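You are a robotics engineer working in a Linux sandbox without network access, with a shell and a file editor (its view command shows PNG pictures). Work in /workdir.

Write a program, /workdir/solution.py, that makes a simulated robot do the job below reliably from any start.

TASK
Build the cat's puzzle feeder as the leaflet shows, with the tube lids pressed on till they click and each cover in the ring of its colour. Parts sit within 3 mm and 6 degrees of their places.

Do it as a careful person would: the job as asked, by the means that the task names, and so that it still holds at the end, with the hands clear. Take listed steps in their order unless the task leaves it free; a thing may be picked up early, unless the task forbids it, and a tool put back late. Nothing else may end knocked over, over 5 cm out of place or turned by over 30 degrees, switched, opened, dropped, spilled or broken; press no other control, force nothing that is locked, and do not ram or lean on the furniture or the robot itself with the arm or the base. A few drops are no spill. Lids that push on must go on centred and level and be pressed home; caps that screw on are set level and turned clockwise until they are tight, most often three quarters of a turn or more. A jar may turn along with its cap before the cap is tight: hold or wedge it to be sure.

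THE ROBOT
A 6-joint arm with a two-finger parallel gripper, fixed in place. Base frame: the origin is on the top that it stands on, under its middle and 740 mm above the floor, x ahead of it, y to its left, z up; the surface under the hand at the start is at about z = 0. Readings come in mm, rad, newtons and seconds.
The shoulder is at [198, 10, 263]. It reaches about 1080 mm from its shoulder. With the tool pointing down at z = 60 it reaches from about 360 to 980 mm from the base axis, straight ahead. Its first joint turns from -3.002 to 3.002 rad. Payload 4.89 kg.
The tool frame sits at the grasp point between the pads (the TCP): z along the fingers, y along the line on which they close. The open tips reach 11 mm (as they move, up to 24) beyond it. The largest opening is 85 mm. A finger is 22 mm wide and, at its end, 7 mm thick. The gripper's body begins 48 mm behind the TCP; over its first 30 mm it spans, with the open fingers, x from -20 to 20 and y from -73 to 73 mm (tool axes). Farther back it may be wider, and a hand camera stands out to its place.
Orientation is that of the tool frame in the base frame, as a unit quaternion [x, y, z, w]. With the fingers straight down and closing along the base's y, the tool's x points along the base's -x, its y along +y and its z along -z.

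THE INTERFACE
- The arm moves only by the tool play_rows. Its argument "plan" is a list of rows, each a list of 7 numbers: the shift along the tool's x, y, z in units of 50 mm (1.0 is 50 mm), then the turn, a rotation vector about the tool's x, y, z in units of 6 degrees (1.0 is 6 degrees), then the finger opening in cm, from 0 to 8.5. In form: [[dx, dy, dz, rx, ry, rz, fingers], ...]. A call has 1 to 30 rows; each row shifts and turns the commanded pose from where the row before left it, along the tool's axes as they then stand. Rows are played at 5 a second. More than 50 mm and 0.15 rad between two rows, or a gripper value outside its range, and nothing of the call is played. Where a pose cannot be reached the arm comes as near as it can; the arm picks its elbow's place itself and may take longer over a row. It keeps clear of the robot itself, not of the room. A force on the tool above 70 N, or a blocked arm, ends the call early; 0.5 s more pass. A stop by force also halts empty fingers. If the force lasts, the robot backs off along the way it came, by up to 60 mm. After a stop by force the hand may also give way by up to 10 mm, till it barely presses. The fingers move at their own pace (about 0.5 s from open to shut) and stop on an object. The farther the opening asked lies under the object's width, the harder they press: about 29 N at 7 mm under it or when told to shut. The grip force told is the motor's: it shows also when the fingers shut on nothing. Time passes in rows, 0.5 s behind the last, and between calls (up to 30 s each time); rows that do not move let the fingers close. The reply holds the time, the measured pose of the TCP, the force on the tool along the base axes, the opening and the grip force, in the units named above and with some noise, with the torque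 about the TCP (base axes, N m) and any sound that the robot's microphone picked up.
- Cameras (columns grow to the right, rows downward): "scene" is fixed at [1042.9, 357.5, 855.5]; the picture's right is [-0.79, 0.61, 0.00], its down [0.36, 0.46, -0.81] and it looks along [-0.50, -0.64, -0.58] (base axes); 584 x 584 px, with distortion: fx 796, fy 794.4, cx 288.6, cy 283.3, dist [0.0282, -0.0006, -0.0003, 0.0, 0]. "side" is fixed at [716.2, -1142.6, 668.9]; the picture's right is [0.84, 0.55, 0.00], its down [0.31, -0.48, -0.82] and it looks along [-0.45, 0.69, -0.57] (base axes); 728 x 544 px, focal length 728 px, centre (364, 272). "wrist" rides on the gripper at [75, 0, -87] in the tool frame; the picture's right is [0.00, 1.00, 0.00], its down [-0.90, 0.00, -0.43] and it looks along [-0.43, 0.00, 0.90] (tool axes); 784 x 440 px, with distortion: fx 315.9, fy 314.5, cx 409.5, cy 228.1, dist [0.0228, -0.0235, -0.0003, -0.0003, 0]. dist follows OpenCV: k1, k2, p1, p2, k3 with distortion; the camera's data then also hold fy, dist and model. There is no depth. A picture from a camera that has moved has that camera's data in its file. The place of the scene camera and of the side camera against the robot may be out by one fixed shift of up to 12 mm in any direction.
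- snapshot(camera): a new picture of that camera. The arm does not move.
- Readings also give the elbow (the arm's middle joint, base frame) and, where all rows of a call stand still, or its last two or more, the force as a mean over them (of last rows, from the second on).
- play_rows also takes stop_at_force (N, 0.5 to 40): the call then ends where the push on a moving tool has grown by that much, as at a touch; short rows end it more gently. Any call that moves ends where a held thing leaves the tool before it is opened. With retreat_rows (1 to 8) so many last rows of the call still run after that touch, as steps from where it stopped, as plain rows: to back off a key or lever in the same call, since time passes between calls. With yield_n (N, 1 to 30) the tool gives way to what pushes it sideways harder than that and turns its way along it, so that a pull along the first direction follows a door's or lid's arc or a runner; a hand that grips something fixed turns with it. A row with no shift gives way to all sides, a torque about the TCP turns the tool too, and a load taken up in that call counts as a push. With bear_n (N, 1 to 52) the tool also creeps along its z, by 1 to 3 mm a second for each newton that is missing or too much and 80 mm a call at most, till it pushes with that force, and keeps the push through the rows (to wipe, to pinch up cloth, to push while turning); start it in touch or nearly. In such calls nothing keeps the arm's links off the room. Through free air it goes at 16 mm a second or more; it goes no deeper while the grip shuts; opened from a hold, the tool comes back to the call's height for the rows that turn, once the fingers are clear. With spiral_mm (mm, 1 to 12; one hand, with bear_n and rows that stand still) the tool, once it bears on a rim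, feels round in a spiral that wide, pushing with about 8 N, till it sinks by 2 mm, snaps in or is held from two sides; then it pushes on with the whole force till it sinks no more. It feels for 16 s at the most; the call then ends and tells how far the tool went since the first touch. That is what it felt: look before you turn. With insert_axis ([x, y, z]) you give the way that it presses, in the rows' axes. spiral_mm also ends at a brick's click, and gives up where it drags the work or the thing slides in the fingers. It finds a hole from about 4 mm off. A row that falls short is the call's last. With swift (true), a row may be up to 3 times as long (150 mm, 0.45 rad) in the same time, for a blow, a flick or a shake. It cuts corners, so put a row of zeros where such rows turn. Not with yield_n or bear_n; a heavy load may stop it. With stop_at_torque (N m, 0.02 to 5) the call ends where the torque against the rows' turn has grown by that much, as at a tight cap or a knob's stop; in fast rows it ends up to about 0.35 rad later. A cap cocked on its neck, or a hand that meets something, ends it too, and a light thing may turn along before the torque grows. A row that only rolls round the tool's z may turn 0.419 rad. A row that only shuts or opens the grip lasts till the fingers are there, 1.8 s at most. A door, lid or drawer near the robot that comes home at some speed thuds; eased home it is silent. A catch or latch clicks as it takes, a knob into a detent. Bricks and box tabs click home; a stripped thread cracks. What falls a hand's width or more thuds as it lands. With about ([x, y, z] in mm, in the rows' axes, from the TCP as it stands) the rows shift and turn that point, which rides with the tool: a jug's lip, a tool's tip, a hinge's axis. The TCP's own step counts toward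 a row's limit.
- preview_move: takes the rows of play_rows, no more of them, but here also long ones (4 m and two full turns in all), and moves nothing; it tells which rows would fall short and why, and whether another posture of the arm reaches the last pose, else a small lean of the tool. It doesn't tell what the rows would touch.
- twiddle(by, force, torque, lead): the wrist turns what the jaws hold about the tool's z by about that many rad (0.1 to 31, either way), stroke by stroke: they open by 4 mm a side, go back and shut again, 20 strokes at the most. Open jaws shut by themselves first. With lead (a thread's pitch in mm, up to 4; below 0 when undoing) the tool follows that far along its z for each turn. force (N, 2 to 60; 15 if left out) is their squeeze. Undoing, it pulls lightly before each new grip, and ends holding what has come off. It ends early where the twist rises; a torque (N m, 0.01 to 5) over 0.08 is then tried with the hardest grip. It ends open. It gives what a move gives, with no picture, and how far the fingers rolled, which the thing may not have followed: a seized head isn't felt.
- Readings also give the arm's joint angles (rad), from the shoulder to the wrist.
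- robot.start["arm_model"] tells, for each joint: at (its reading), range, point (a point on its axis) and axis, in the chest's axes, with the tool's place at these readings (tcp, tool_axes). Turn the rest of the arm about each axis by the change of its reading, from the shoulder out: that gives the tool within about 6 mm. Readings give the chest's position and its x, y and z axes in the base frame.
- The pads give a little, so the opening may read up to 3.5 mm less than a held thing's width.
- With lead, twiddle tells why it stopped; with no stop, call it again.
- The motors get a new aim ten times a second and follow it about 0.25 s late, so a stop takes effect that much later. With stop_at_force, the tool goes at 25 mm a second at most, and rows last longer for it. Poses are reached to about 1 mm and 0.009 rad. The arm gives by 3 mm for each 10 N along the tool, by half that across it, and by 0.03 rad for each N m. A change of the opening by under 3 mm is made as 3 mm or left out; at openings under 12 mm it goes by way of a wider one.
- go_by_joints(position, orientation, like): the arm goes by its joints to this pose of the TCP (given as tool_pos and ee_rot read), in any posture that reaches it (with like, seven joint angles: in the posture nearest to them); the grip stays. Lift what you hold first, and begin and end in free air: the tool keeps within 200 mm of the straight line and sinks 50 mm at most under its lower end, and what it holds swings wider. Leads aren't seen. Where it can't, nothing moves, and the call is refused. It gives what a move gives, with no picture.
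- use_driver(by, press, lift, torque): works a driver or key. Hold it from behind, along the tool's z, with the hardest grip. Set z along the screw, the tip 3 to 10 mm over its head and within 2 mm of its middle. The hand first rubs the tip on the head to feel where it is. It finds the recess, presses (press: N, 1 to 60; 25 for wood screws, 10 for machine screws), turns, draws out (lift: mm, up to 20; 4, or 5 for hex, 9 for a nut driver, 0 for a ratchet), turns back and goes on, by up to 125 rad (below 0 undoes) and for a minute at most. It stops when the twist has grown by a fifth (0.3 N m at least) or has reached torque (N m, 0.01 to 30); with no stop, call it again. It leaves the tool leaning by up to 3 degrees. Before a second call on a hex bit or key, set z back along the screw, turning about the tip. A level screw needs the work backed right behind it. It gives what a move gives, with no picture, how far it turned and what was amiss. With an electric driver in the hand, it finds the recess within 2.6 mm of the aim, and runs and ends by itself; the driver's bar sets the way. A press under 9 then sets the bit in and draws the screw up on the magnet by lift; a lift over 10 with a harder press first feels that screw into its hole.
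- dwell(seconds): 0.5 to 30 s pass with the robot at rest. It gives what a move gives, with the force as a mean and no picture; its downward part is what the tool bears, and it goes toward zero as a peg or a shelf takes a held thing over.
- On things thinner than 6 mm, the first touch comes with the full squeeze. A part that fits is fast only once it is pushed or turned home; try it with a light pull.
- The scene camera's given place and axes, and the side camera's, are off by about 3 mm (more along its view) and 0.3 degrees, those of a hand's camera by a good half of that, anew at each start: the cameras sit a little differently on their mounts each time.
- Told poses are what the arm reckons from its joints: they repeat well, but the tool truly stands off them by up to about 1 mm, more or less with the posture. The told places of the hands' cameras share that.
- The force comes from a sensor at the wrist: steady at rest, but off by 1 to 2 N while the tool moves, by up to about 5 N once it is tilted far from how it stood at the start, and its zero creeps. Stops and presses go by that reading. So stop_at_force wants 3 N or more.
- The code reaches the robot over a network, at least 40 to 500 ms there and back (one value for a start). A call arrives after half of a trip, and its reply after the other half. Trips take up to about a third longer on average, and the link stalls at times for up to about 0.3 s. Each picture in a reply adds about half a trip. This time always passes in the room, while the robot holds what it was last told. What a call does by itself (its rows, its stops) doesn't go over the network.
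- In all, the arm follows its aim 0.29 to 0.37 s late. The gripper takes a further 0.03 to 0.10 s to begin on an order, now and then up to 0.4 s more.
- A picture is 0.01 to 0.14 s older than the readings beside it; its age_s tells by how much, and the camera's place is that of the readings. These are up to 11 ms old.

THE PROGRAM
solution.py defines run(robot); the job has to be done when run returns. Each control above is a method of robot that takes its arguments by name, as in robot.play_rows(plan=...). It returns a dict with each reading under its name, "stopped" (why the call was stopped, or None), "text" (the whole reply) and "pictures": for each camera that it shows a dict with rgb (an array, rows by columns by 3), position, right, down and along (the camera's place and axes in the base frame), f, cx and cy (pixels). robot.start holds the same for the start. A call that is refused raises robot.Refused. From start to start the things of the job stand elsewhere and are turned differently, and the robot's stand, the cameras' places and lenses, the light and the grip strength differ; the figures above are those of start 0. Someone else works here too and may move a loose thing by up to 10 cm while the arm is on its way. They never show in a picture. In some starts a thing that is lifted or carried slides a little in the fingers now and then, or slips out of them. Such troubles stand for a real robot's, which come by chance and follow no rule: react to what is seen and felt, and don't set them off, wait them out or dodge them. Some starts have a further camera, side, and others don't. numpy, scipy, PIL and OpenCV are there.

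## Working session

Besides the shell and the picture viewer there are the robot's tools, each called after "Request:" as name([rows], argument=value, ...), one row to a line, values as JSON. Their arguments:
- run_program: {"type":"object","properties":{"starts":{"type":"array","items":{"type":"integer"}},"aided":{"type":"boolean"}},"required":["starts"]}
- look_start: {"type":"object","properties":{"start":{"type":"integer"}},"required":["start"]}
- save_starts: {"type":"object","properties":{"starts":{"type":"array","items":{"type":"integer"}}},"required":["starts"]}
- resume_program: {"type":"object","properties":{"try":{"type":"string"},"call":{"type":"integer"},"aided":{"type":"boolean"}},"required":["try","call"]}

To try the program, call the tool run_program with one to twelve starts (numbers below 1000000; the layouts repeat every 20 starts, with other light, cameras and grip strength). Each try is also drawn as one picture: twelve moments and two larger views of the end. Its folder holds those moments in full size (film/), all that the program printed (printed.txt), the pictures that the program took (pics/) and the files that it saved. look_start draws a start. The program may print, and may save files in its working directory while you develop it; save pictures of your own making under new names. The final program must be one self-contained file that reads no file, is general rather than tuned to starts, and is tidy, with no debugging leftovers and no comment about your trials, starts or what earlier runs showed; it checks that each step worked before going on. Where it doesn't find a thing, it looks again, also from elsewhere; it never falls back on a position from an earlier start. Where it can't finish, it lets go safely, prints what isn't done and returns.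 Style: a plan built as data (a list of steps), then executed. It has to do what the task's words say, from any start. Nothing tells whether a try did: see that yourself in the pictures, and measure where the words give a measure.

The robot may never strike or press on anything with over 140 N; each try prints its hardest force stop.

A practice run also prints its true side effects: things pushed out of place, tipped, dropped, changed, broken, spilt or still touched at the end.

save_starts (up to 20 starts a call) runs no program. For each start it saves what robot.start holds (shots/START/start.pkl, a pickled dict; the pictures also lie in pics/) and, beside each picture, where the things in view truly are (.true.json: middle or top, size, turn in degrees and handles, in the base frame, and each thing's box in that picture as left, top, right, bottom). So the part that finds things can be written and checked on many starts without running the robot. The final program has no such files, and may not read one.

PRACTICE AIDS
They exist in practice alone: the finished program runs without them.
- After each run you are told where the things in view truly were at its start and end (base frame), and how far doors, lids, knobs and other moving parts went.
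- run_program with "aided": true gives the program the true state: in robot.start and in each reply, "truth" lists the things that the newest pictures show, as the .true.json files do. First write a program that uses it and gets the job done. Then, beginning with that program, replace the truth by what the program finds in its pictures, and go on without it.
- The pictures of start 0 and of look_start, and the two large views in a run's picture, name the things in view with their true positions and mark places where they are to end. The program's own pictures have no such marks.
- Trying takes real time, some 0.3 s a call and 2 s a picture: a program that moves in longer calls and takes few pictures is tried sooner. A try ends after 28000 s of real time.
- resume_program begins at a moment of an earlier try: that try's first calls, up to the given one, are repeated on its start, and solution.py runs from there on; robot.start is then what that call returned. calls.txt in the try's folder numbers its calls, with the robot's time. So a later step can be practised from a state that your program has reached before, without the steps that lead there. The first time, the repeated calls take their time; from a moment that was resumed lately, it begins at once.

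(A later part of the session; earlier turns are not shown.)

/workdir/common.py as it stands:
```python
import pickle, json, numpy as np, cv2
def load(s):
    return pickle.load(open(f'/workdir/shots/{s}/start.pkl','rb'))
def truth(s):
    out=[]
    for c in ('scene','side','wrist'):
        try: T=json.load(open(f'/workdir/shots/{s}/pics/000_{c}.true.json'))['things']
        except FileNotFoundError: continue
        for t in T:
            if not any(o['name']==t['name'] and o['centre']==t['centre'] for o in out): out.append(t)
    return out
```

```bash
cd /workdir; python3 -c "
from common import *
for s in range(20,40):
    try: d=load(s)
    except Exception: continue
    A=truth(s);B=truth(s-20)
    diff=[(t['name'],t['centre'],t.get('tilt')) for t in A if not any(u['name']==t['name'] and np.linalg.norm(np.subtract(u['centre'],t['centre']))<3 for u in B)]
    print(s,d['tool_pos'],load(s-20)['tool_pos'],d['pictures']['wrist']['f'],d['pictures']['wrist']['rgb'].shape,d['arm_model']['point'][0],d['chest position'],list(d['pictures']),diff)
"
cat > solution.py <<'E'
import numpy as np, pickle, time
from scipy.spatial.transform import Rotation as Rot
def run(robot):
    print([k for k in dir(robot) if not k.startswith('_')])
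    s=robot.start
    print(s.keys()); print(s['truth'] if 'truth' in s else None)
    r=robot.play_rows(plan=[[0,0,-1,0,0,0,8.5]])
    print(r.keys()); print(r['text']); print(list(r['pictures']), len(r.get('truth',[])))
    r=robot.snapshot(camera='wrist')
    print(r.keys()); print(r['text']); print(list(r['pictures']), len(r.get('truth',[])))
    p=np.array(r['tool_pos']); R=Rot.from_quat(r['ee_rot'])
    for tgt in ([171,-69,15],[199,-44,15],[169,-151,15],[140,-1000,30],[582,-899,100],[136,-271,70]):
        d=R.inv().apply(np.array(tgt)-p)/50
        t=time.time()
        q=robot.preview_move(plan=[[*d,0,0,0,8.5]])
        print(tgt,q,time.time()-t)
    r=robot.go_by_joints(position=[330,-500,250],orientation=[0,1,0,0])
    print(r['text'])
    r=robot.dwell(seconds=0.5); print(r['text'])
E
```

```text
20 [101.1, -500.7, 256.2] [226.1, -448.6, 309.8] 315.9 (440, 784, 3) [60.0, 0.0, 0.0] [0.1, 0.0, 263.1] ['scene', 'wrist', 'side'] [('feeder fork board', [345.0, -785.0, 6.0], 0)]
21 [547.0, -313.0, 278.1] [513.2, -363.3, 342.4] 315.9 (440, 784, 3) [60.0, 0.0, 0.0] [-0.0, -0.1, 262.9] ['scene', 'wrist', 'side'] []
22 [451.8, -144.4, 256.9] [106.4, -429.8, 346.7] 315.9 (440, 784, 3) [60.0, 0.0, 0.0] [0.1, -0.0, 262.8] ['scene', 'wrist', 'side'] [('teal t-shirt', [293.0, -21.0, 34.0], None)]
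23 [347.5, -466.9, 263.4] [619.3, -140.9, 313.0] 315.9 (440, 784, 3) [60.0, 0.0, 0.0] [0.1, -0.0, 263.1] ['scene', 'wrist', 'side'] [('puzzle feeder leaflet', [35.0, -539.0, 133.0], 0)]
24 [369.8, -307.6, 315.8] [570.5, -103.4, 281.6] 315.9 (440, 784, 3) [60.0, 0.0, 0.0] [0.0, 0.0, 263.1] ['scene', 'wrist', 'side'] []
25 [413.9, -406.4, 253.4] [225.2, -438.5, 268.6] 315.9 (440, 784, 3) [60.0, 0.0, 0.0] [0.0, 0.1, 263.0] ['scene', 'wrist', 'side'] []
26 [613.4, -179.2, 336.1] [481.8, -416.0, 272.0] 315.9 (440, 784, 3) [60.0, 0.0, 0.0] [-0.1, -0.1, 262.8] ['scene', 'wrist', 'side'] []
27 [551.1, -210.9, 333.6] [33.3, -599.3, 307.0] 315.9 (440, 784, 3) [60.0, 0.0, 0.0] [-0.0, 0.1, 263.0] ['scene', 'wrist', 'side'] [('feeder tube board', [345.0, -265.0, 6.0], 0)]
28 [-100.2, -769.4, 322.6] [347.0, -389.0, 261.1] 315.9 (440, 784, 3) [60.0, 0.0, 0.0] [-0.0, 0.0, 263.0] ['scene', 'wrist', 'side'] []
29 [246.5, -590.8, 336.3] [254.8, -542.5, 245.0] 315.9 (440, 784, 3) [60.0, 0.0, 0.0] [-0.1, -0.1, 263.0] ['scene', 'wrist', 'side'] []
30 [155.3, -477.8, 244.3] [469.6, -375.8, 301.6] 315.9 (440, 784, 3) [60.0, 0.0, 0.0] [-0.0, 0.1, 263.1] ['scene', 'wrist', 'side'] [('puzzle feeder leaflet', [30.0, -540.0, 133.0], 0)]
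31 [434.6, -76.5, 245.8] [445.6, -247.3, 349.6] 315.9 (440, 784, 3) [60.0, 0.0, 0.0] [-0.2, 0.0, 262.9] ['scene', 'wrist', 'side'] [('teal t-shirt', [293.0, 79.0, 34.0], None)]
32 [95.9, -494.6, 267.4] [-19.5, -584.3, 352.4] 315.9 (440, 784, 3) [60.0, 0.0, 0.0] [-0.0, 0.1, 262.9] ['scene', 'wrist', 'side'] []
33 [374.9, -259.9, 249.4] [233.9, -496.1, 320.5] 315.9 (440, 784, 3) [60.0, 0.0, 0.0] [-0.1, 0.1, 262.8] ['scene', 'wrist', 'side'] [('teal t-shirt', [293.0, 79.0, 34.0], None)]
35 [61.1, -446.4, 254.2] [514.3, -298.3, 293.6] 315.9 (440, 784, 3) [60.0, 0.0, 0.0] [-0.1, 0.1, 263.0] ['scene', 'wrist', 'side'] [('puzzle feeder leaflet', [47.0, -453.0, 133.0], 0)]
36 [337.1, -497.8, 280.5] [321.7, -296.3, 346.3] 315.9 (440, 784, 3) [60.0, 0.0, 0.0] [-0.1, -0.0, 263.0] ['scene', 'wrist', 'side'] [('puzzle feeder leaflet', [40.0, -567.0, 133.0], 0)]
37 [322.6, -412.0, 271.6] [75.8, -536.8, 342.4] 315.9 (440, 784, 3) [60.0, 0.0, 0.0] [0.1, 0.0, 263.1] ['scene', 'wrist', 'side'] [('feeder tube board', [362.0, -232.0, 6.0], 0)]
38 [373.3, -386.6, 290.6] [132.2, -439.6, 342.1] 315.9 (440, 784, 3) [60.0, 0.0, 0.0] [0.0, -0.0, 262.9] ['scene', 'wrist', 'side'] [('feeder tube board', [375.0, -236.0, 6.0], 0)]
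39 [481.0, -391.3, 329.6] [-97.8, -769.7, 272.1] 315.9 (440, 784, 3) [60.0, 0.0, 0.0] [0.3, 0.1, 262.9] ['scene', 'wrist', 'side'] [('feeder tube board', [345.0, -265.0, 6.0], 0)]
```

Request:
run_program(starts=[0], aided=true)

```text
start 0: the program crashed; ended at 2 s after 2 calls; force stops 0; side effects: none; picture: runs/004_start0/film.png
truly, at the start (base frame, mm): puzzle feeder base middle [348.0, -506.0, 12.0], turned 90.0 degrees; bamboo fork middle [214.0, -865.0, 58.0], turned -177.0 degrees; bamboo fork middle [305.0, -815.0, 64.0], turned 90.0 degrees; bamboo fork middle [305.0, -755.0, 64.0], turned 90.0 degrees; bamboo fork middle [476.0, -652.0, 58.0], turned -85.0 degrees; treat tube middle [308.0, -292.0, 45.0], turned 90.0 degrees; treat tube middle [308.0, -204.0, 45.0], turned 90.0 degrees; treat tube middle [308.0, -116.0, 45.0], turned 90.0 degrees; blue well cover middle [203.0, -622.0, 20.0], turned -134.0 degrees; red well cover middle [389.0, -700.0, 26.0], turned 90.0 degrees; green well cover middle [118.0, -774.0, 20.0], turned -55.0 degrees; tube lid middle [527.0, -248.0, 7.0], turned 96.0 degrees; tube lid middle [433.0, -183.0, 19.0], turned -166.0 degrees; tube lid middle [410.0, -66.0, 15.0], turned -100.0 degrees; puzzle feeder leaflet middle [43.0, -506.0, 133.0], turned 91.0 degrees; feeder tube board middle [346.0, -204.0, 6.0], turned 90.0 degrees
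truly, at the end (base frame, mm): puzzle feeder base middle [348.0, -506.0, 12.0], turned 90.0 degrees; bamboo fork middle [214.0, -865.0, 58.0], turned -177.0 degrees; bamboo fork middle [305.0, -815.0, 64.0], turned 90.0 degrees; bamboo fork middle [305.0, -755.0, 64.0], turned 90.0 degrees; bamboo fork middle [476.0, -652.0, 58.0], turned -85.0 degrees; treat tube middle [308.0, -292.0, 45.0], turned 90.0 degrees; treat tube middle [308.0, -204.0, 45.0], turned 90.0 degrees; treat tube middle [308.0, -116.0, 45.0], turned 90.0 degrees; blue well cover middle [203.0, -622.0, 20.0], turned -134.0 degrees; red well cover middle [389.0, -700.0, 26.0], turned 90.0 degrees; green well cover middle [118.0, -774.0, 20.0], turned -55.0 degrees; tube lid middle [527.0, -248.0, 7.0], turned 96.0 degrees; tube lid middle [433.0, -183.0, 19.0], turned -166.0 degrees; tube lid middle [410.0, -66.0, 15.0], turned -100.0 degrees; puzzle feeder leaflet middle [43.0, -506.0, 133.0], turned 91.0 degrees; feeder tube board middle [346.0, -204.0, 6.0], turned 90.0 degrees
0, 45.0], 'size': [59.0, 38.0, 78.0], 'yaw': 90.0, 'tilt': 0, 'foot_top_z': [6.0, 84.0]}, {'name': 'treat tube', 'centre': [308.0, -116.0, 45.0], 'size': [59.0, 38.0, 78.0], 'yaw': 90.0, 'tilt': 0, 'foot_top_z': [6.0, 84.0]}, {'name': 'blue well cover', 'centre': [203.0, -622.0, 20.0], 'size': [54.0, 54.0, 40.0], 'yaw': -134.0, 'tilt': 0, 'foot_top_z': [0.0, 40.0]}, {'name': 'red well cover', 'centre': [389.0, -700.0, 26.0], 'size': [54.0, 54.0, 40.0], 'yaw': 90.0, 'tilt': 0, 'foot_top_z': [6.0, 46.0]}, {'name': 'green well cover', 'centre': [118.0, -774.0, 20.0], 'size': [54.0, 54.0, 40.0], 'yaw': -55.0, 'tilt': 0, 'foot_top_z': [0.0, 40.0]}, {'name': 'tube lid', 'centre': [527.0, -248.0, 7.0], 'size': [44.0, 44.0, 13.0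], 'yaw': 96.0, 'tilt': 0, 'foot_top_z': [0.0, 13.0]}, {'name': 'tube lid', 'centre': [433.0, -183.0, 19.0], 'size': [44.0, 44.0, 13.0], 'yaw': -166.0, 'tilt': 0, 'foot_top_z': [12.0, 25.0]}, {'name': 'tube lid', 'centre': [410.0, -66.0, 15.0], 'size': [44.0, 44.0, 13.0], 'yaw': -100.0, 'tilt': 26, 'foot_top_z': [-1.0, 32.0]}, {'name': 'puzzle feeder leaflet', 'centre': [43.0, -506.0, 133.0], 'size': [420.0, 193.0, 265.0], 'yaw': 91.0, 'tilt': 0, 'foot_top_z': [0.0, 265.0]}, {'name': 'feeder tube board', 'centre': [346.0, -204.0, 6.0], 'size': [260.0, 180.0, 12.0], 'yaw': 90.0, 'tilt': 0, 'foot_top_z': [0.0, 12.0]}]
dict_keys(['stopped', 'text', 'time_s', 'tool_pos', 'ee_rot', 'ft_force', 'ft_torque', 'grip_width', 'finger_force', 'joint angles', 'elbow', "joints allow a turn about the tool's z of", 'chest position', 'chest axes', 'truth', 'pictures'])
time_s: 1.0
tool_pos: [226.4, -448.6, 359.8]
ee_rot: [0.0, 1.0, 0.0, 0.0]
ft_force: [-0.6, 0.6, -0.6]
ft_torque: [-0.08, -0.07, -0.01]
grip_width: 85.2
finger_force: 0.1
joint angles: [-1.499, -0.056, 0.0, 1.847, 1.792, 1.571, -1.499]
elbow: [65.1, 24.0, 687.0]
joints allow a turn about the tool's z of: [4.538, -1.571]
chest position: [0.2, 0.0, 262.9]
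chest axes: [[1.0, 0.0, 0.0], [0.0, 1.0, 0.0], [0.0, 0.0, 1.0]]
[] 16
dict_keys(['stopped', 'text', 'taken', 'truth', 'pictures'])
taken
['wrist'] 16
Traceback (most recent call last):
  File "solution.py", line 11, in run
    p=np.array(r['tool_pos']); R=Rot.from_quat(r['ee_rot'])
               ~^^^^^^^^^^^^
KeyError: 'tool_pos'
```

```bash
cd /workdir; cat > devlib.py <<'E'
import numpy as np, pickle, time, cv2
from scipy.spatial.transform import Rotation as Rot
def down(yaw, tilt=0.0):
    """yaw: heading (deg) of the direction the camera looks towards (-tool x); tilt about tool y"""
    return Rot.from_euler('z',yaw,degrees=True)*Rot.from_quat([0,1,0,0])*Rot.from_euler('y',tilt,degrees=True)
class Arm:
    def __init__(s,robot):
        s.r=robot; s.last=robot.start; s.p=np.array(robot.start['tool_pos'],float); s.R=Rot.from_quat(robot.start['ee_rot']); s.g=8.5; s.n=0
        s.truth=robot.start.get('truth')
    def rows(s,p,R,step=45,ang=0.14):
        p=np.array(p,float)
        rv=(s.R.inv()*R).as_rotvec()
        n=max(1,int(np.ceil(max(np.linalg.norm(p-s.p)/step,np.linalg.norm(rv)/ang))))
        out=[];Rc=s.R
        for i in range(n):
            out.append([*(Rc.inv().apply((p-s.p)/n)/50),*(np.degrees(rv/n)/6),s.g]); Rc=Rc*Rot.from_rotvec(rv/n)
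        return out
    def move(s,p,R=None,step=45,**k):
        R=s.R if R is None else R
        rows=s.rows(p,R,step)
        for i in range(0,len(rows),30):
            r=s.r.play_rows(plan=[[float(v) for v in x] for x in rows[i:i+30]],**k); s.last=r
            if r['stopped']: break
        if r['stopped'] or k:
            if r['stopped']: print('  stopped:',r['stopped'])
            s.sync()
        else: s.p=np.array(p,float); s.R=R
        return r
    def sync(s):
        s.p=np.array(s.last['tool_pos'],float); s.R=Rot.from_quat(s.last['ee_rot'])
    def grip(s,mm):
        s.g=mm/10; s.last=s.r.play_rows(plan=[[0,0,0,0,0,0,s.g]]); return s.last
    def snap(s,name,cam='wrist'):
        r=s.r.snapshot(camera=cam); d=r['pictures'][cam]; s.truth=r.get('truth')
        pickle.dump(dict(pic=d,truth=r.get('truth'),last={k:v for k,v in s.last.items() if k!='pictures'}),open(f'{s.n:02d}_{name}.pkl','wb')); s.n+=1
        return d
    def show(s,tag=''):
        r=s.last; print(tag,'t',r['time_s'],r['tool_pos'],'F',r['ft_force'],'T',r['ft_torque'],'w',r['grip_width'],r['finger_force'],{k:v for k,v in r.items() if k not in ('stopped','text','time_s','tool_pos','ee_rot','ft_force','ft_torque','grip_width','finger_force','joint angles','elbow',"joints allow a turn about the tool's z of",'chest position','chest axes','truth','pictures')})
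    def lookat(s,tgt,yaw,dist,tilt=0,name='x'):
        R=down(yaw,tilt); cam=np.array([75,0,-87.]); al=np.array([-0.43,0,0.903])
        p=np.array(tgt)-R.apply(cam+al*dist)
        s.move([s.p[0],s.p[1],max(s.p[2],190)]); s.move([p[0],p[1],max(p[2],190)],R); s.move(p,R); s.show(name); return s.snap(name)
E
cat > mk.sh <<'E'
#!/bin/bash
cat devlib.py $1 > solution.py
E
chmod +x mk.sh
cat > e1.py <<'E'
def run(robot):
    a=Arm(robot)
    for tgt in ([171,-69,15],[199,-44,15],[169,-151,15],[140,-1000,30],[582,-899,100],[136,-271,70]):
        d=a.R.inv().apply(np.array(tgt)-a.p)/50
        q=robot.preview_move(plan=[[*d,0,0,0,8.5]])
        print(tgt,{k:v for k,v in q.items() if k not in('truth',)})
    a.lookat([348,-506,24],0,230,25,'base_top')
    a.lookat([305,-506,24],0,170,0,'slots')
    a.lookat([390,-506,24],0,170,0,'wells')
    a.lookat([476,-652,100],95,150,0,'fork1')
    a.lookat([476,-652,100],95,170,-30,'fork2')
    a.lookat([476,-652,100],5,150,0,'fork3')
    a.lookat([308,-292,70],90,150,0,'tube1')
    a.lookat([308,-292,70],0,150,0,'tube2')
    a.lookat([308,-204,70],0,150,25,'tube3')
    a.lookat([527,-248,13],0,150,0,'lid')
    a.lookat([410,-66,13],0,160,0,'lidtilt')
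    a.lookat([389,-700,20],90,180,0,'cover')
E
./mk.sh e1.py
```

```text
(no output)
```

Request:
run_program(starts=[0])

```text
start 0: the program ran to its end; ended at 72 s after 54 calls; force stops 0; side effects: none; picture: runs/005_start0/film.png
truly, at the start (base frame, mm): puzzle feeder base middle [348.0, -506.0, 12.0], turned 90.0 degrees; bamboo fork middle [214.0, -865.0, 58.0], turned -177.0 degrees; bamboo fork middle [305.0, -815.0, 64.0], turned 90.0 degrees; bamboo fork middle [305.0, -755.0, 64.0], turned 90.0 degrees; bamboo fork middle [476.0, -652.0, 58.0], turned -85.0 degrees; treat tube middle [308.0, -292.0, 45.0], turned 90.0 degrees; treat tube middle [308.0, -204.0, 45.0], turned 90.0 degrees; treat tube middle [308.0, -116.0, 45.0], turned 90.0 degrees; blue well cover middle [203.0, -622.0, 20.0], turned -134.0 degrees; red well cover middle [389.0, -700.0, 26.0], turned 90.0 degrees; green well cover middle [118.0, -774.0, 20.0], turned -55.0 degrees; tube lid middle [527.0, -248.0, 7.0], turned 96.0 degrees; tube lid middle [433.0, -183.0, 19.0], turned -166.0 degrees; tube lid middle [410.0, -66.0, 15.0], turned -100.0 degrees; puzzle feeder leaflet middle [43.0, -506.0, 133.0], turned 91.0 degrees; feeder tube board middle [346.0, -204.0, 6.0], turned 90.0 degrees
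truly, at the end (base frame, mm): puzzle feeder base middle [348.0, -506.0, 12.0], turned 90.0 degrees; bamboo fork middle [214.0, -865.0, 58.0], turned -177.0 degrees; bamboo fork middle [305.0, -815.0, 64.0], turned 90.0 degrees; bamboo fork middle [305.0, -755.0, 64.0], turned 90.0 degrees; bamboo fork middle [476.0, -652.0, 58.0], turned -85.0 degrees; treat tube middle [308.0, -292.0, 45.0], turned 90.0 degrees; treat tube middle [308.0, -204.0, 45.0], turned 90.0 degrees; treat tube middle [308.0, -116.0, 45.0], turned 90.0 degrees; blue well cover middle [203.0, -622.0, 20.0], turned -134.0 degrees; red well cover middle [389.0, -700.0, 26.0], turned 90.0 degrees; green well cover middle [118.0, -774.0, 20.0], turned -55.0 degrees; tube lid middle [527.0, -248.0, 7.0], turned 96.0 degrees; tube lid middle [433.0, -183.0, 19.0], turned -166.0 degrees; tube lid middle [410.0, -66.0, 15.0], turned -100.0 degrees; feeder fork board middle [345.0, -785.0, 6.0], turned 90.0 degrees; puzzle feeder leaflet middle [43.0, -506.0, 133.0], turned 91.0 degrees
 reaches the last pose from here; it does with the tool turned by [0.0, 0.262, 0.0] rad about the base axes)", 'pictures': {}}
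[140, -1000, 30] {'stopped': None, 'text': 'would fall short: row 1 (row 1: joint 3 at its end (1 is at the shoulder); short by 89.0 mm and 0.0 rad; no clear posture reaches the last pose from here)', 'would fall short': 'row 1 (row 1: joint 3 at its end (1 is at the shoulder); short by 89.0 mm and 0.0 rad; no clear posture reaches the last pose from here)', 'pictures': {}}
[582, -899, 100] {'stopped': None, 'text': 'would fall short: row 1 (row 1: joint 3 at its end (1 is at the shoulder); short by 130.0 mm and 0.0 rad; no clear posture reaches the last pose from here)', 'would fall short': 'row 1 (row 1: joint 3 at its end (1 is at the shoulder); short by 130.0 mm and 0.0 rad; no clear posture reaches the last pose from here)', 'pictures': {}}
[136, -271, 70] {'stopped': None, 'text': "would fall short: row 1 (row 1: the arm would meet the robot's body; short by 7.0 mm and 0.0 rad; no clear posture reaches the last pose from here; it does with the tool turned by [0.367, 0.367, 0.0] rad about the base axes)", 'would fall short': "row 1 (row 1: the arm would meet the robot's body; short by 7.0 mm and 0.0 rad; no clear posture reaches the last pose from here; it does with the tool turned by [0.367, 0.367, 0.0] rad about the base axes)", 'pictures': {}}
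base_top t 6.4 [377.2, -505.8, 143.5] F [-0.3, 0.8, 0.3] T [-0.16, -0.02, -0.07] w 85.2 0.0 {}
slots t 11.7 [307.2, -506.0, 90.9] F [-0.6, -0.4, -0.3] T [0.04, -0.07, -0.02] w 85.2 0.0 {}
wells t 16.7 [391.8, -505.9, 90.3] F [-0.4, 0.7, 0.1] T [-0.12, -0.05, -0.01] w 85.2 0.0 {}
fork1 t 23.3 [474.7, -641.3, 148.3] F [-0.3, 0.6, 0.7] T [-0.1, -0.05, 0.01] w 85.2 0.0 {}
fork2 t 28.3 [478.1, -679.9, 158.2] F [0.2, -0.1, 0.1] T [-0.04, 0.11, -0.08] w 85.2 0.1 {}
fork3 t 34.5 [486.3, -647.9, 146.8] F [-0.3, -1.0, 0.1] T [0.14, -0.06, 0.01] w 85.2 0.1 {}
tube1 t 40.8 [307.2, -281.4, 93.9] F [0.2, -0.9, -0.5] T [0.12, 0.02, -0.01] w 85.2 0.2 {}
tube2 t 47.4 [317.6, -291.7, 95.1] F [-0.4, 0.6, 0.1] T [-0.09, -0.05, -0.01] w 85.2 0.0 {}
tube3 t 52.4 [337.5, -204.9, 80.7] F [-0.2, 0.8, -0.6] T [-0.16, 0.03, -0.05] w 85.2 0.1 {}
lid t 57.7 [537.7, -251.2, 36.9] F [-0.3, -0.1, 0.1] T [0.01, -0.06, 0.01] w 85.2 0.0 {}
lidtilt t 63.3 [414.9, -69.0, 34.3] F [-0.1, 0.5, 0.3] T [-0.07, -0.03, 0.0] w 85.2 0.1 {}
cover t 70.9 [389.0, -703.0, 95.4] F [-0.5, -0.5, 0.5] T [0.08, -0.07, 0.01] w 85.2 0.1 {}
```

```bash
cd /workdir; ls runs/005_start0 runs/005_start0/pics | head -40; head -3 runs/005_start0/printed.txt | cut -c1-500; cat > mont.py <<'E'
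import sys,glob,pickle,cv2,numpy as np
fs=[]
for a in sys.argv[2:]: fs+=sorted(glob.glob(a))
ims=[]
for f in fs:
    if f.endswith('.pkl'): im=pickle.load(open(f,'rb'))['pic']['rgb'][:,:,::-1].copy()
    else: im=cv2.imread(f)
    im=cv2.resize(im,(784,440)) if im.shape[:2]!=(440,784) else im
    cv2.putText(im,'/'.join(f.split('/')[-1:]),(5,430),0,0.6,(0,255,255),1); ims.append(im)
c=int(sys.argv[1])
while len(ims)%c: ims.append(ims[0]*0)
M=np.vstack([np.hstack(ims[i:i+c]) for i in range(0,len(ims),c)])
if M.shape[1]>1600: M=cv2.resize(M,None,fx=1600/M.shape[1],fy=1600/M.shape[1],interpolation=cv2.INTER_AREA)
cv2.imwrite('/workdir/tmp/a.png',M)
E
python3 mont.py 2 'runs/005_start0/0[0-5]*.pkl'; cp tmp/a.png tmp/b.png;  python3 mont.py 2 'runs/005_start0/0[6-9]*.pkl' 'runs/005_start0/1*.pkl'
```

```text
runs/005_start0:
00_base_top.pkl
01_slots.pkl
02_wells.pkl
03_fork1.pkl
04_fork2.pkl
05_fork3.pkl
06_tube1.pkl
07_tube2.pkl
08_tube3.pkl
09_lid.pkl
10_lidtilt.pkl
11_cover.pkl
calls.txt
film
film.png
pics
printed.txt
solution.py

runs/005_start0/pics:
000_scene.json
000_scene.png
000_side.json
000_side.png
000_wrist.json
000_wrist.png
011_wrist.json
011_wrist.png
016_wrist.json
016_wrist.png
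021_wrist.json
021_wrist.png
026_wrist.json
026_wrist.png
031_wrist.json
031_wrist.png
036_wrist.json
036_wrist.png
041_wrist.json
[171, -69, 15] {'stopped': None, 'text': "would fall short: row 1 (row 1: the arm would meet the robot's body; short by 183.0 mm and 0.0 rad; no clear posture reaches the last pose from here; it does with the tool turned by [0.0, 0.524, 0.0] rad about the base axes)", 'would fall short': "row 1 (row 1: the arm would meet the robot's body; short by 183.0 mm and 0.0 rad; no clear posture reaches the last pose from here; it does with the tool turned by [0.0, 0.524, 0.0] rad about the base axes)", '
[199, -44, 15] {'stopped': None, 'text': "would fall short: row 1 (row 1: the arm would meet the robot's body; short by 192.0 mm and 0.0 rad; no clear posture reaches the last pose from here)", 'would fall short': "row 1 (row 1: the arm would meet the robot's body; short by 192.0 mm and 0.0 rad; no clear posture reaches the last pose from here)", 'pictures': {}}
[169, -151, 15] {'stopped': None, 'text': "would fall short: row 1 (row 1: the arm would meet the robot's body; short by 119.0 mm and 0.0 rad; no clear posture reaches the last pose from here; it does with the tool turned by [0.0, 0.262, 0.0] rad about the base axes)", 'would fall short': "row 1 (row 1: the arm would meet the robot's body; short by 119.0 mm and 0.0 rad; no clear posture reaches the last pose from here; it does with the tool turned by [0.0, 0.262, 0.0] rad about the base axes)", 
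```

View /workdir/tmp/b.png

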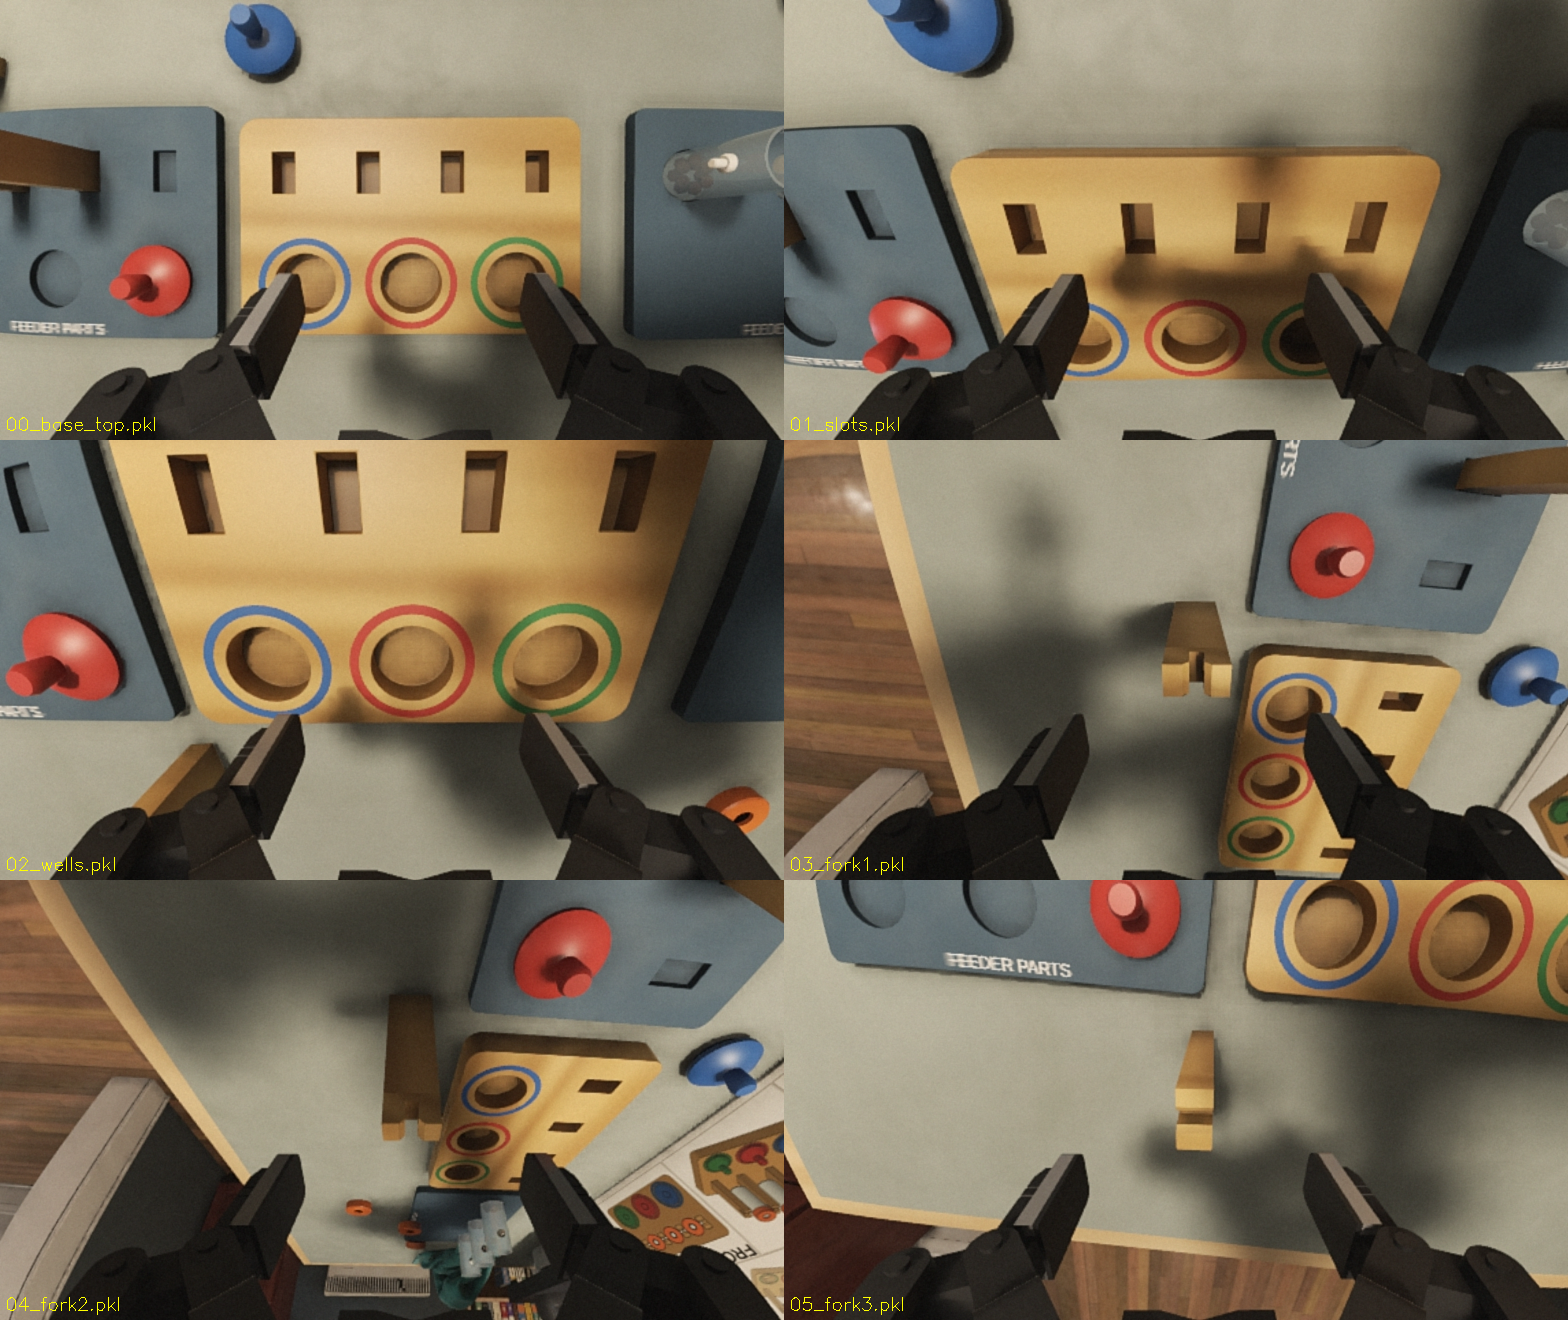

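View /workdir/tmp/a.png

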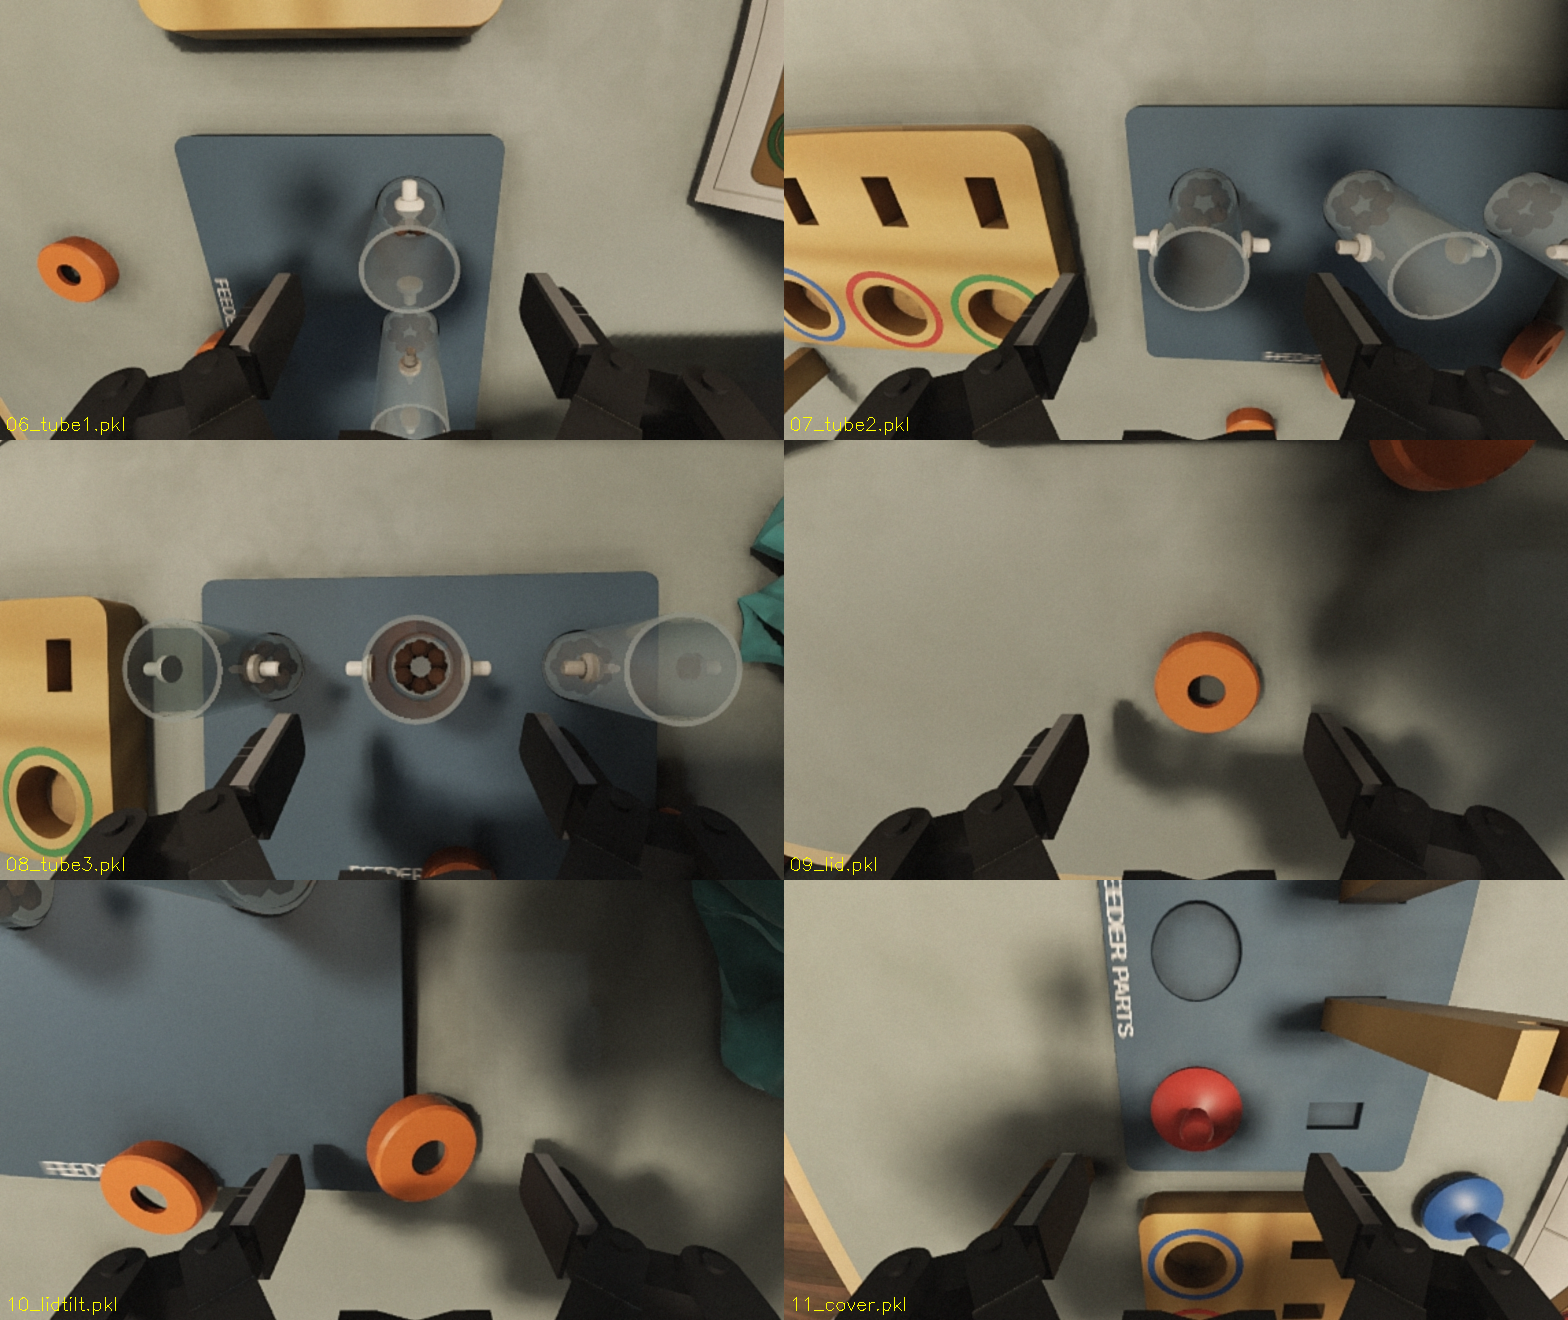

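```bash
cd /workdir
cat >> common.py <<'E'
def proj(c,P):
    P=np.asarray(P,float); d=P-c['position']
    z=d@c['along']; x=(d@c['right'])/z; y=(d@c['down'])/z
    k1,k2,p1,p2,k3=c.get('dist',np.zeros(5)); r2=x*x+y*y; s=1+r2*(k1+r2*(k2+r2*k3))
    xd=x*s+2*p1*x*y+p2*(r2+2*x*x); yd=y*s+p1*(r2+2*y*y)+2*p2*x*y
    return np.stack([c['f']*xd+c['cx'],c.get('fy',c['f'])*yd+c['cy']],-1)
def rect(c,o,u,v,n,m,res):
    I,J=np.meshgrid((np.arange(n)-n/2)*res,(np.arange(m)-m/2)*res)
    P=np.array(o,float)+I[...,None]*np.array(u)+J[...,None]*np.array(v)
    uv=proj(c,P).astype(np.float32)
    return cv2.remap(c['rgb'],uv[...,0],uv[...,1],cv2.INTER_CUBIC)
def grid(im,res,step=10):
    im=im.copy(); h,w=im.shape[:2]
    for k in range(-40,41):
        x=int(round(w/2+k*step/res)); y=int(round(h/2+k*step/res))
        if 0<=x<w: im[::3,x]=(0,255,255) if k else (255,0,255)
        if 0<=y<h: im[y,::3]=(0,255,255) if k else (255,0,255)
    return im
def pk(f):
    import glob
    return pickle.load(open(sorted(glob.glob(f))[0],'rb'))
def save(im,n='a'): cv2.imwrite(f'/workdir/tmp/{n}.png',im[:,:,::-1])
E
python3 -c "
from common import *
R='runs/005_start0/'
a=grid(rect(pk(R+'02*')['pic'],[348,-506,24],[0,1,0],[1,0,0],1400,900,.2),.2)
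b=grid(rect(pk(R+'03*')['pic'],[476,-652,115],[np.cos(np.radians(185)),np.sin(np.radians(185)),0],[np.cos(np.radians(95)),np.sin(np.radians(95)),0],466,600,.1),.1,5)
c=grid(rect(pk(R+'04*')['pic'],[476+8*np.cos(np.radians(-85)),-652+8*np.sin(np.radians(-85)),95],[np.cos(np.radians(185)),np.sin(np.radians(185)),0],[0,0,-1],467,600,.1),.1,5)
d=grid(rect(pk(R+'07*')['pic'],[308,-292,64],[0,1,0],[1,0,0],467,600,.15),.15,5)
save(np.vstack([a,np.hstack([b,c,d])]))
"
```

```text
(no output)
```

View /workdir/tmp/a.png

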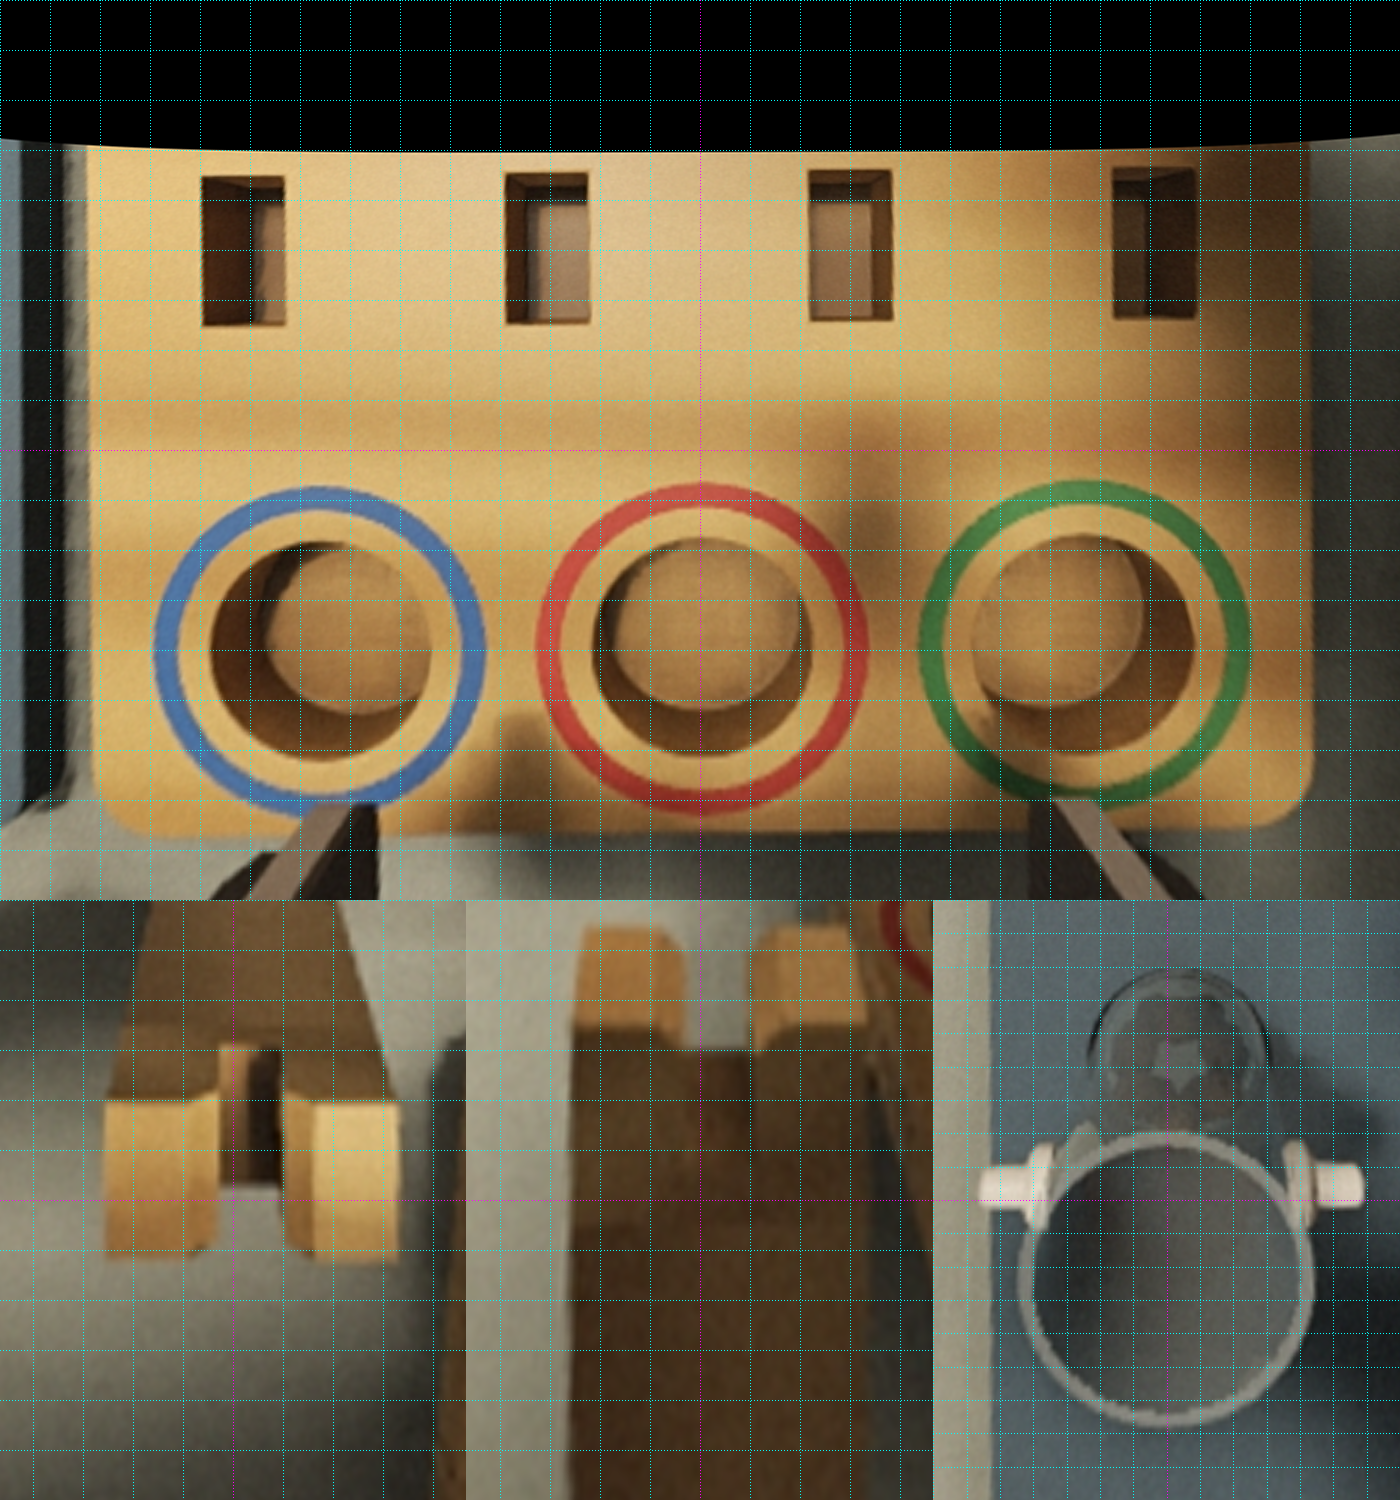

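```bash
cd /workdir; cat > e2.py <<'E'
def run(robot):
    a=Arm(robot)
    def err(tag):
        r=a.last; print(tag,'err',np.round(np.array(r['tool_pos'])-a.p,1),np.round((Rot.from_quat(r['ee_rot'])*a.R.inv()).as_rotvec(),3),r['ft_force'],r['time_s'])
    a.move([330,-506,200]); err('move')
    a.last=robot.dwell(seconds=0.5); err('dwell')
    a.last=robot.dwell(seconds=2); err('dwell')
    for d in ([.3,0,0],[.3,0,0],[.3,0,0],[-.3,0,0],[-.3,0,0],[0,.5,0],[0,.5,0],[0,-.5,0],[0,0,-10],[0,0,-10],[0,0,20],[30,0,0],[-30,0,0],[0,30,0],[0,-30,0]):
        a.move(a.p+d); err(str(d))
    forks=[([476,-652,115],-85),([305,-755,121],90),([305,-815,121],90),([214,-865,115],-177)]
    for k,(p,yaw) in enumerate(forks):
        p=np.array(p,float); y=(yaw+90+90)%180-90
        a.g=4.0
        a.move([*a.p[:2],200]); a.move([p[0],p[1],200],down(y)); a.move(p+[0,0,-8]); a.grip(0); a.show('grip')
        a.move(a.p+[0,0,40],step=20); a.show('lift'); a.snap('held')
        a.move([*a.p[:2],260]); 
        s=np.array([348-41.5,-506+93-62*k,24+107+5.]); a.move([*s[:2],260],down(0)); a.move(s); err('hover'); a.snap('hover')
        r=a.move(s-[0,0,35],stop_at_force=5); a.show('down'); print(r['text'][:0])
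        if a.p[2]>s[2]-10:
            r=robot.play_rows(plan=[[0,0,0,0,0,0,0]]*3,bear_n=10,spiral_mm=4); a.last=r; a.sync(); a.show('spiral'); print(r['stopped'])
        a.snap('in'); a.grip(35); a.move(a.p+[0,0,50]); a.snap('after'); print([(t['centre'],t['yaw'],t['tilt']) for t in a.truth if 'fork'==t['name'][-4:] or 'base' in t['name']])
E
./mk.sh e2.py
```

```text
(no output)
```

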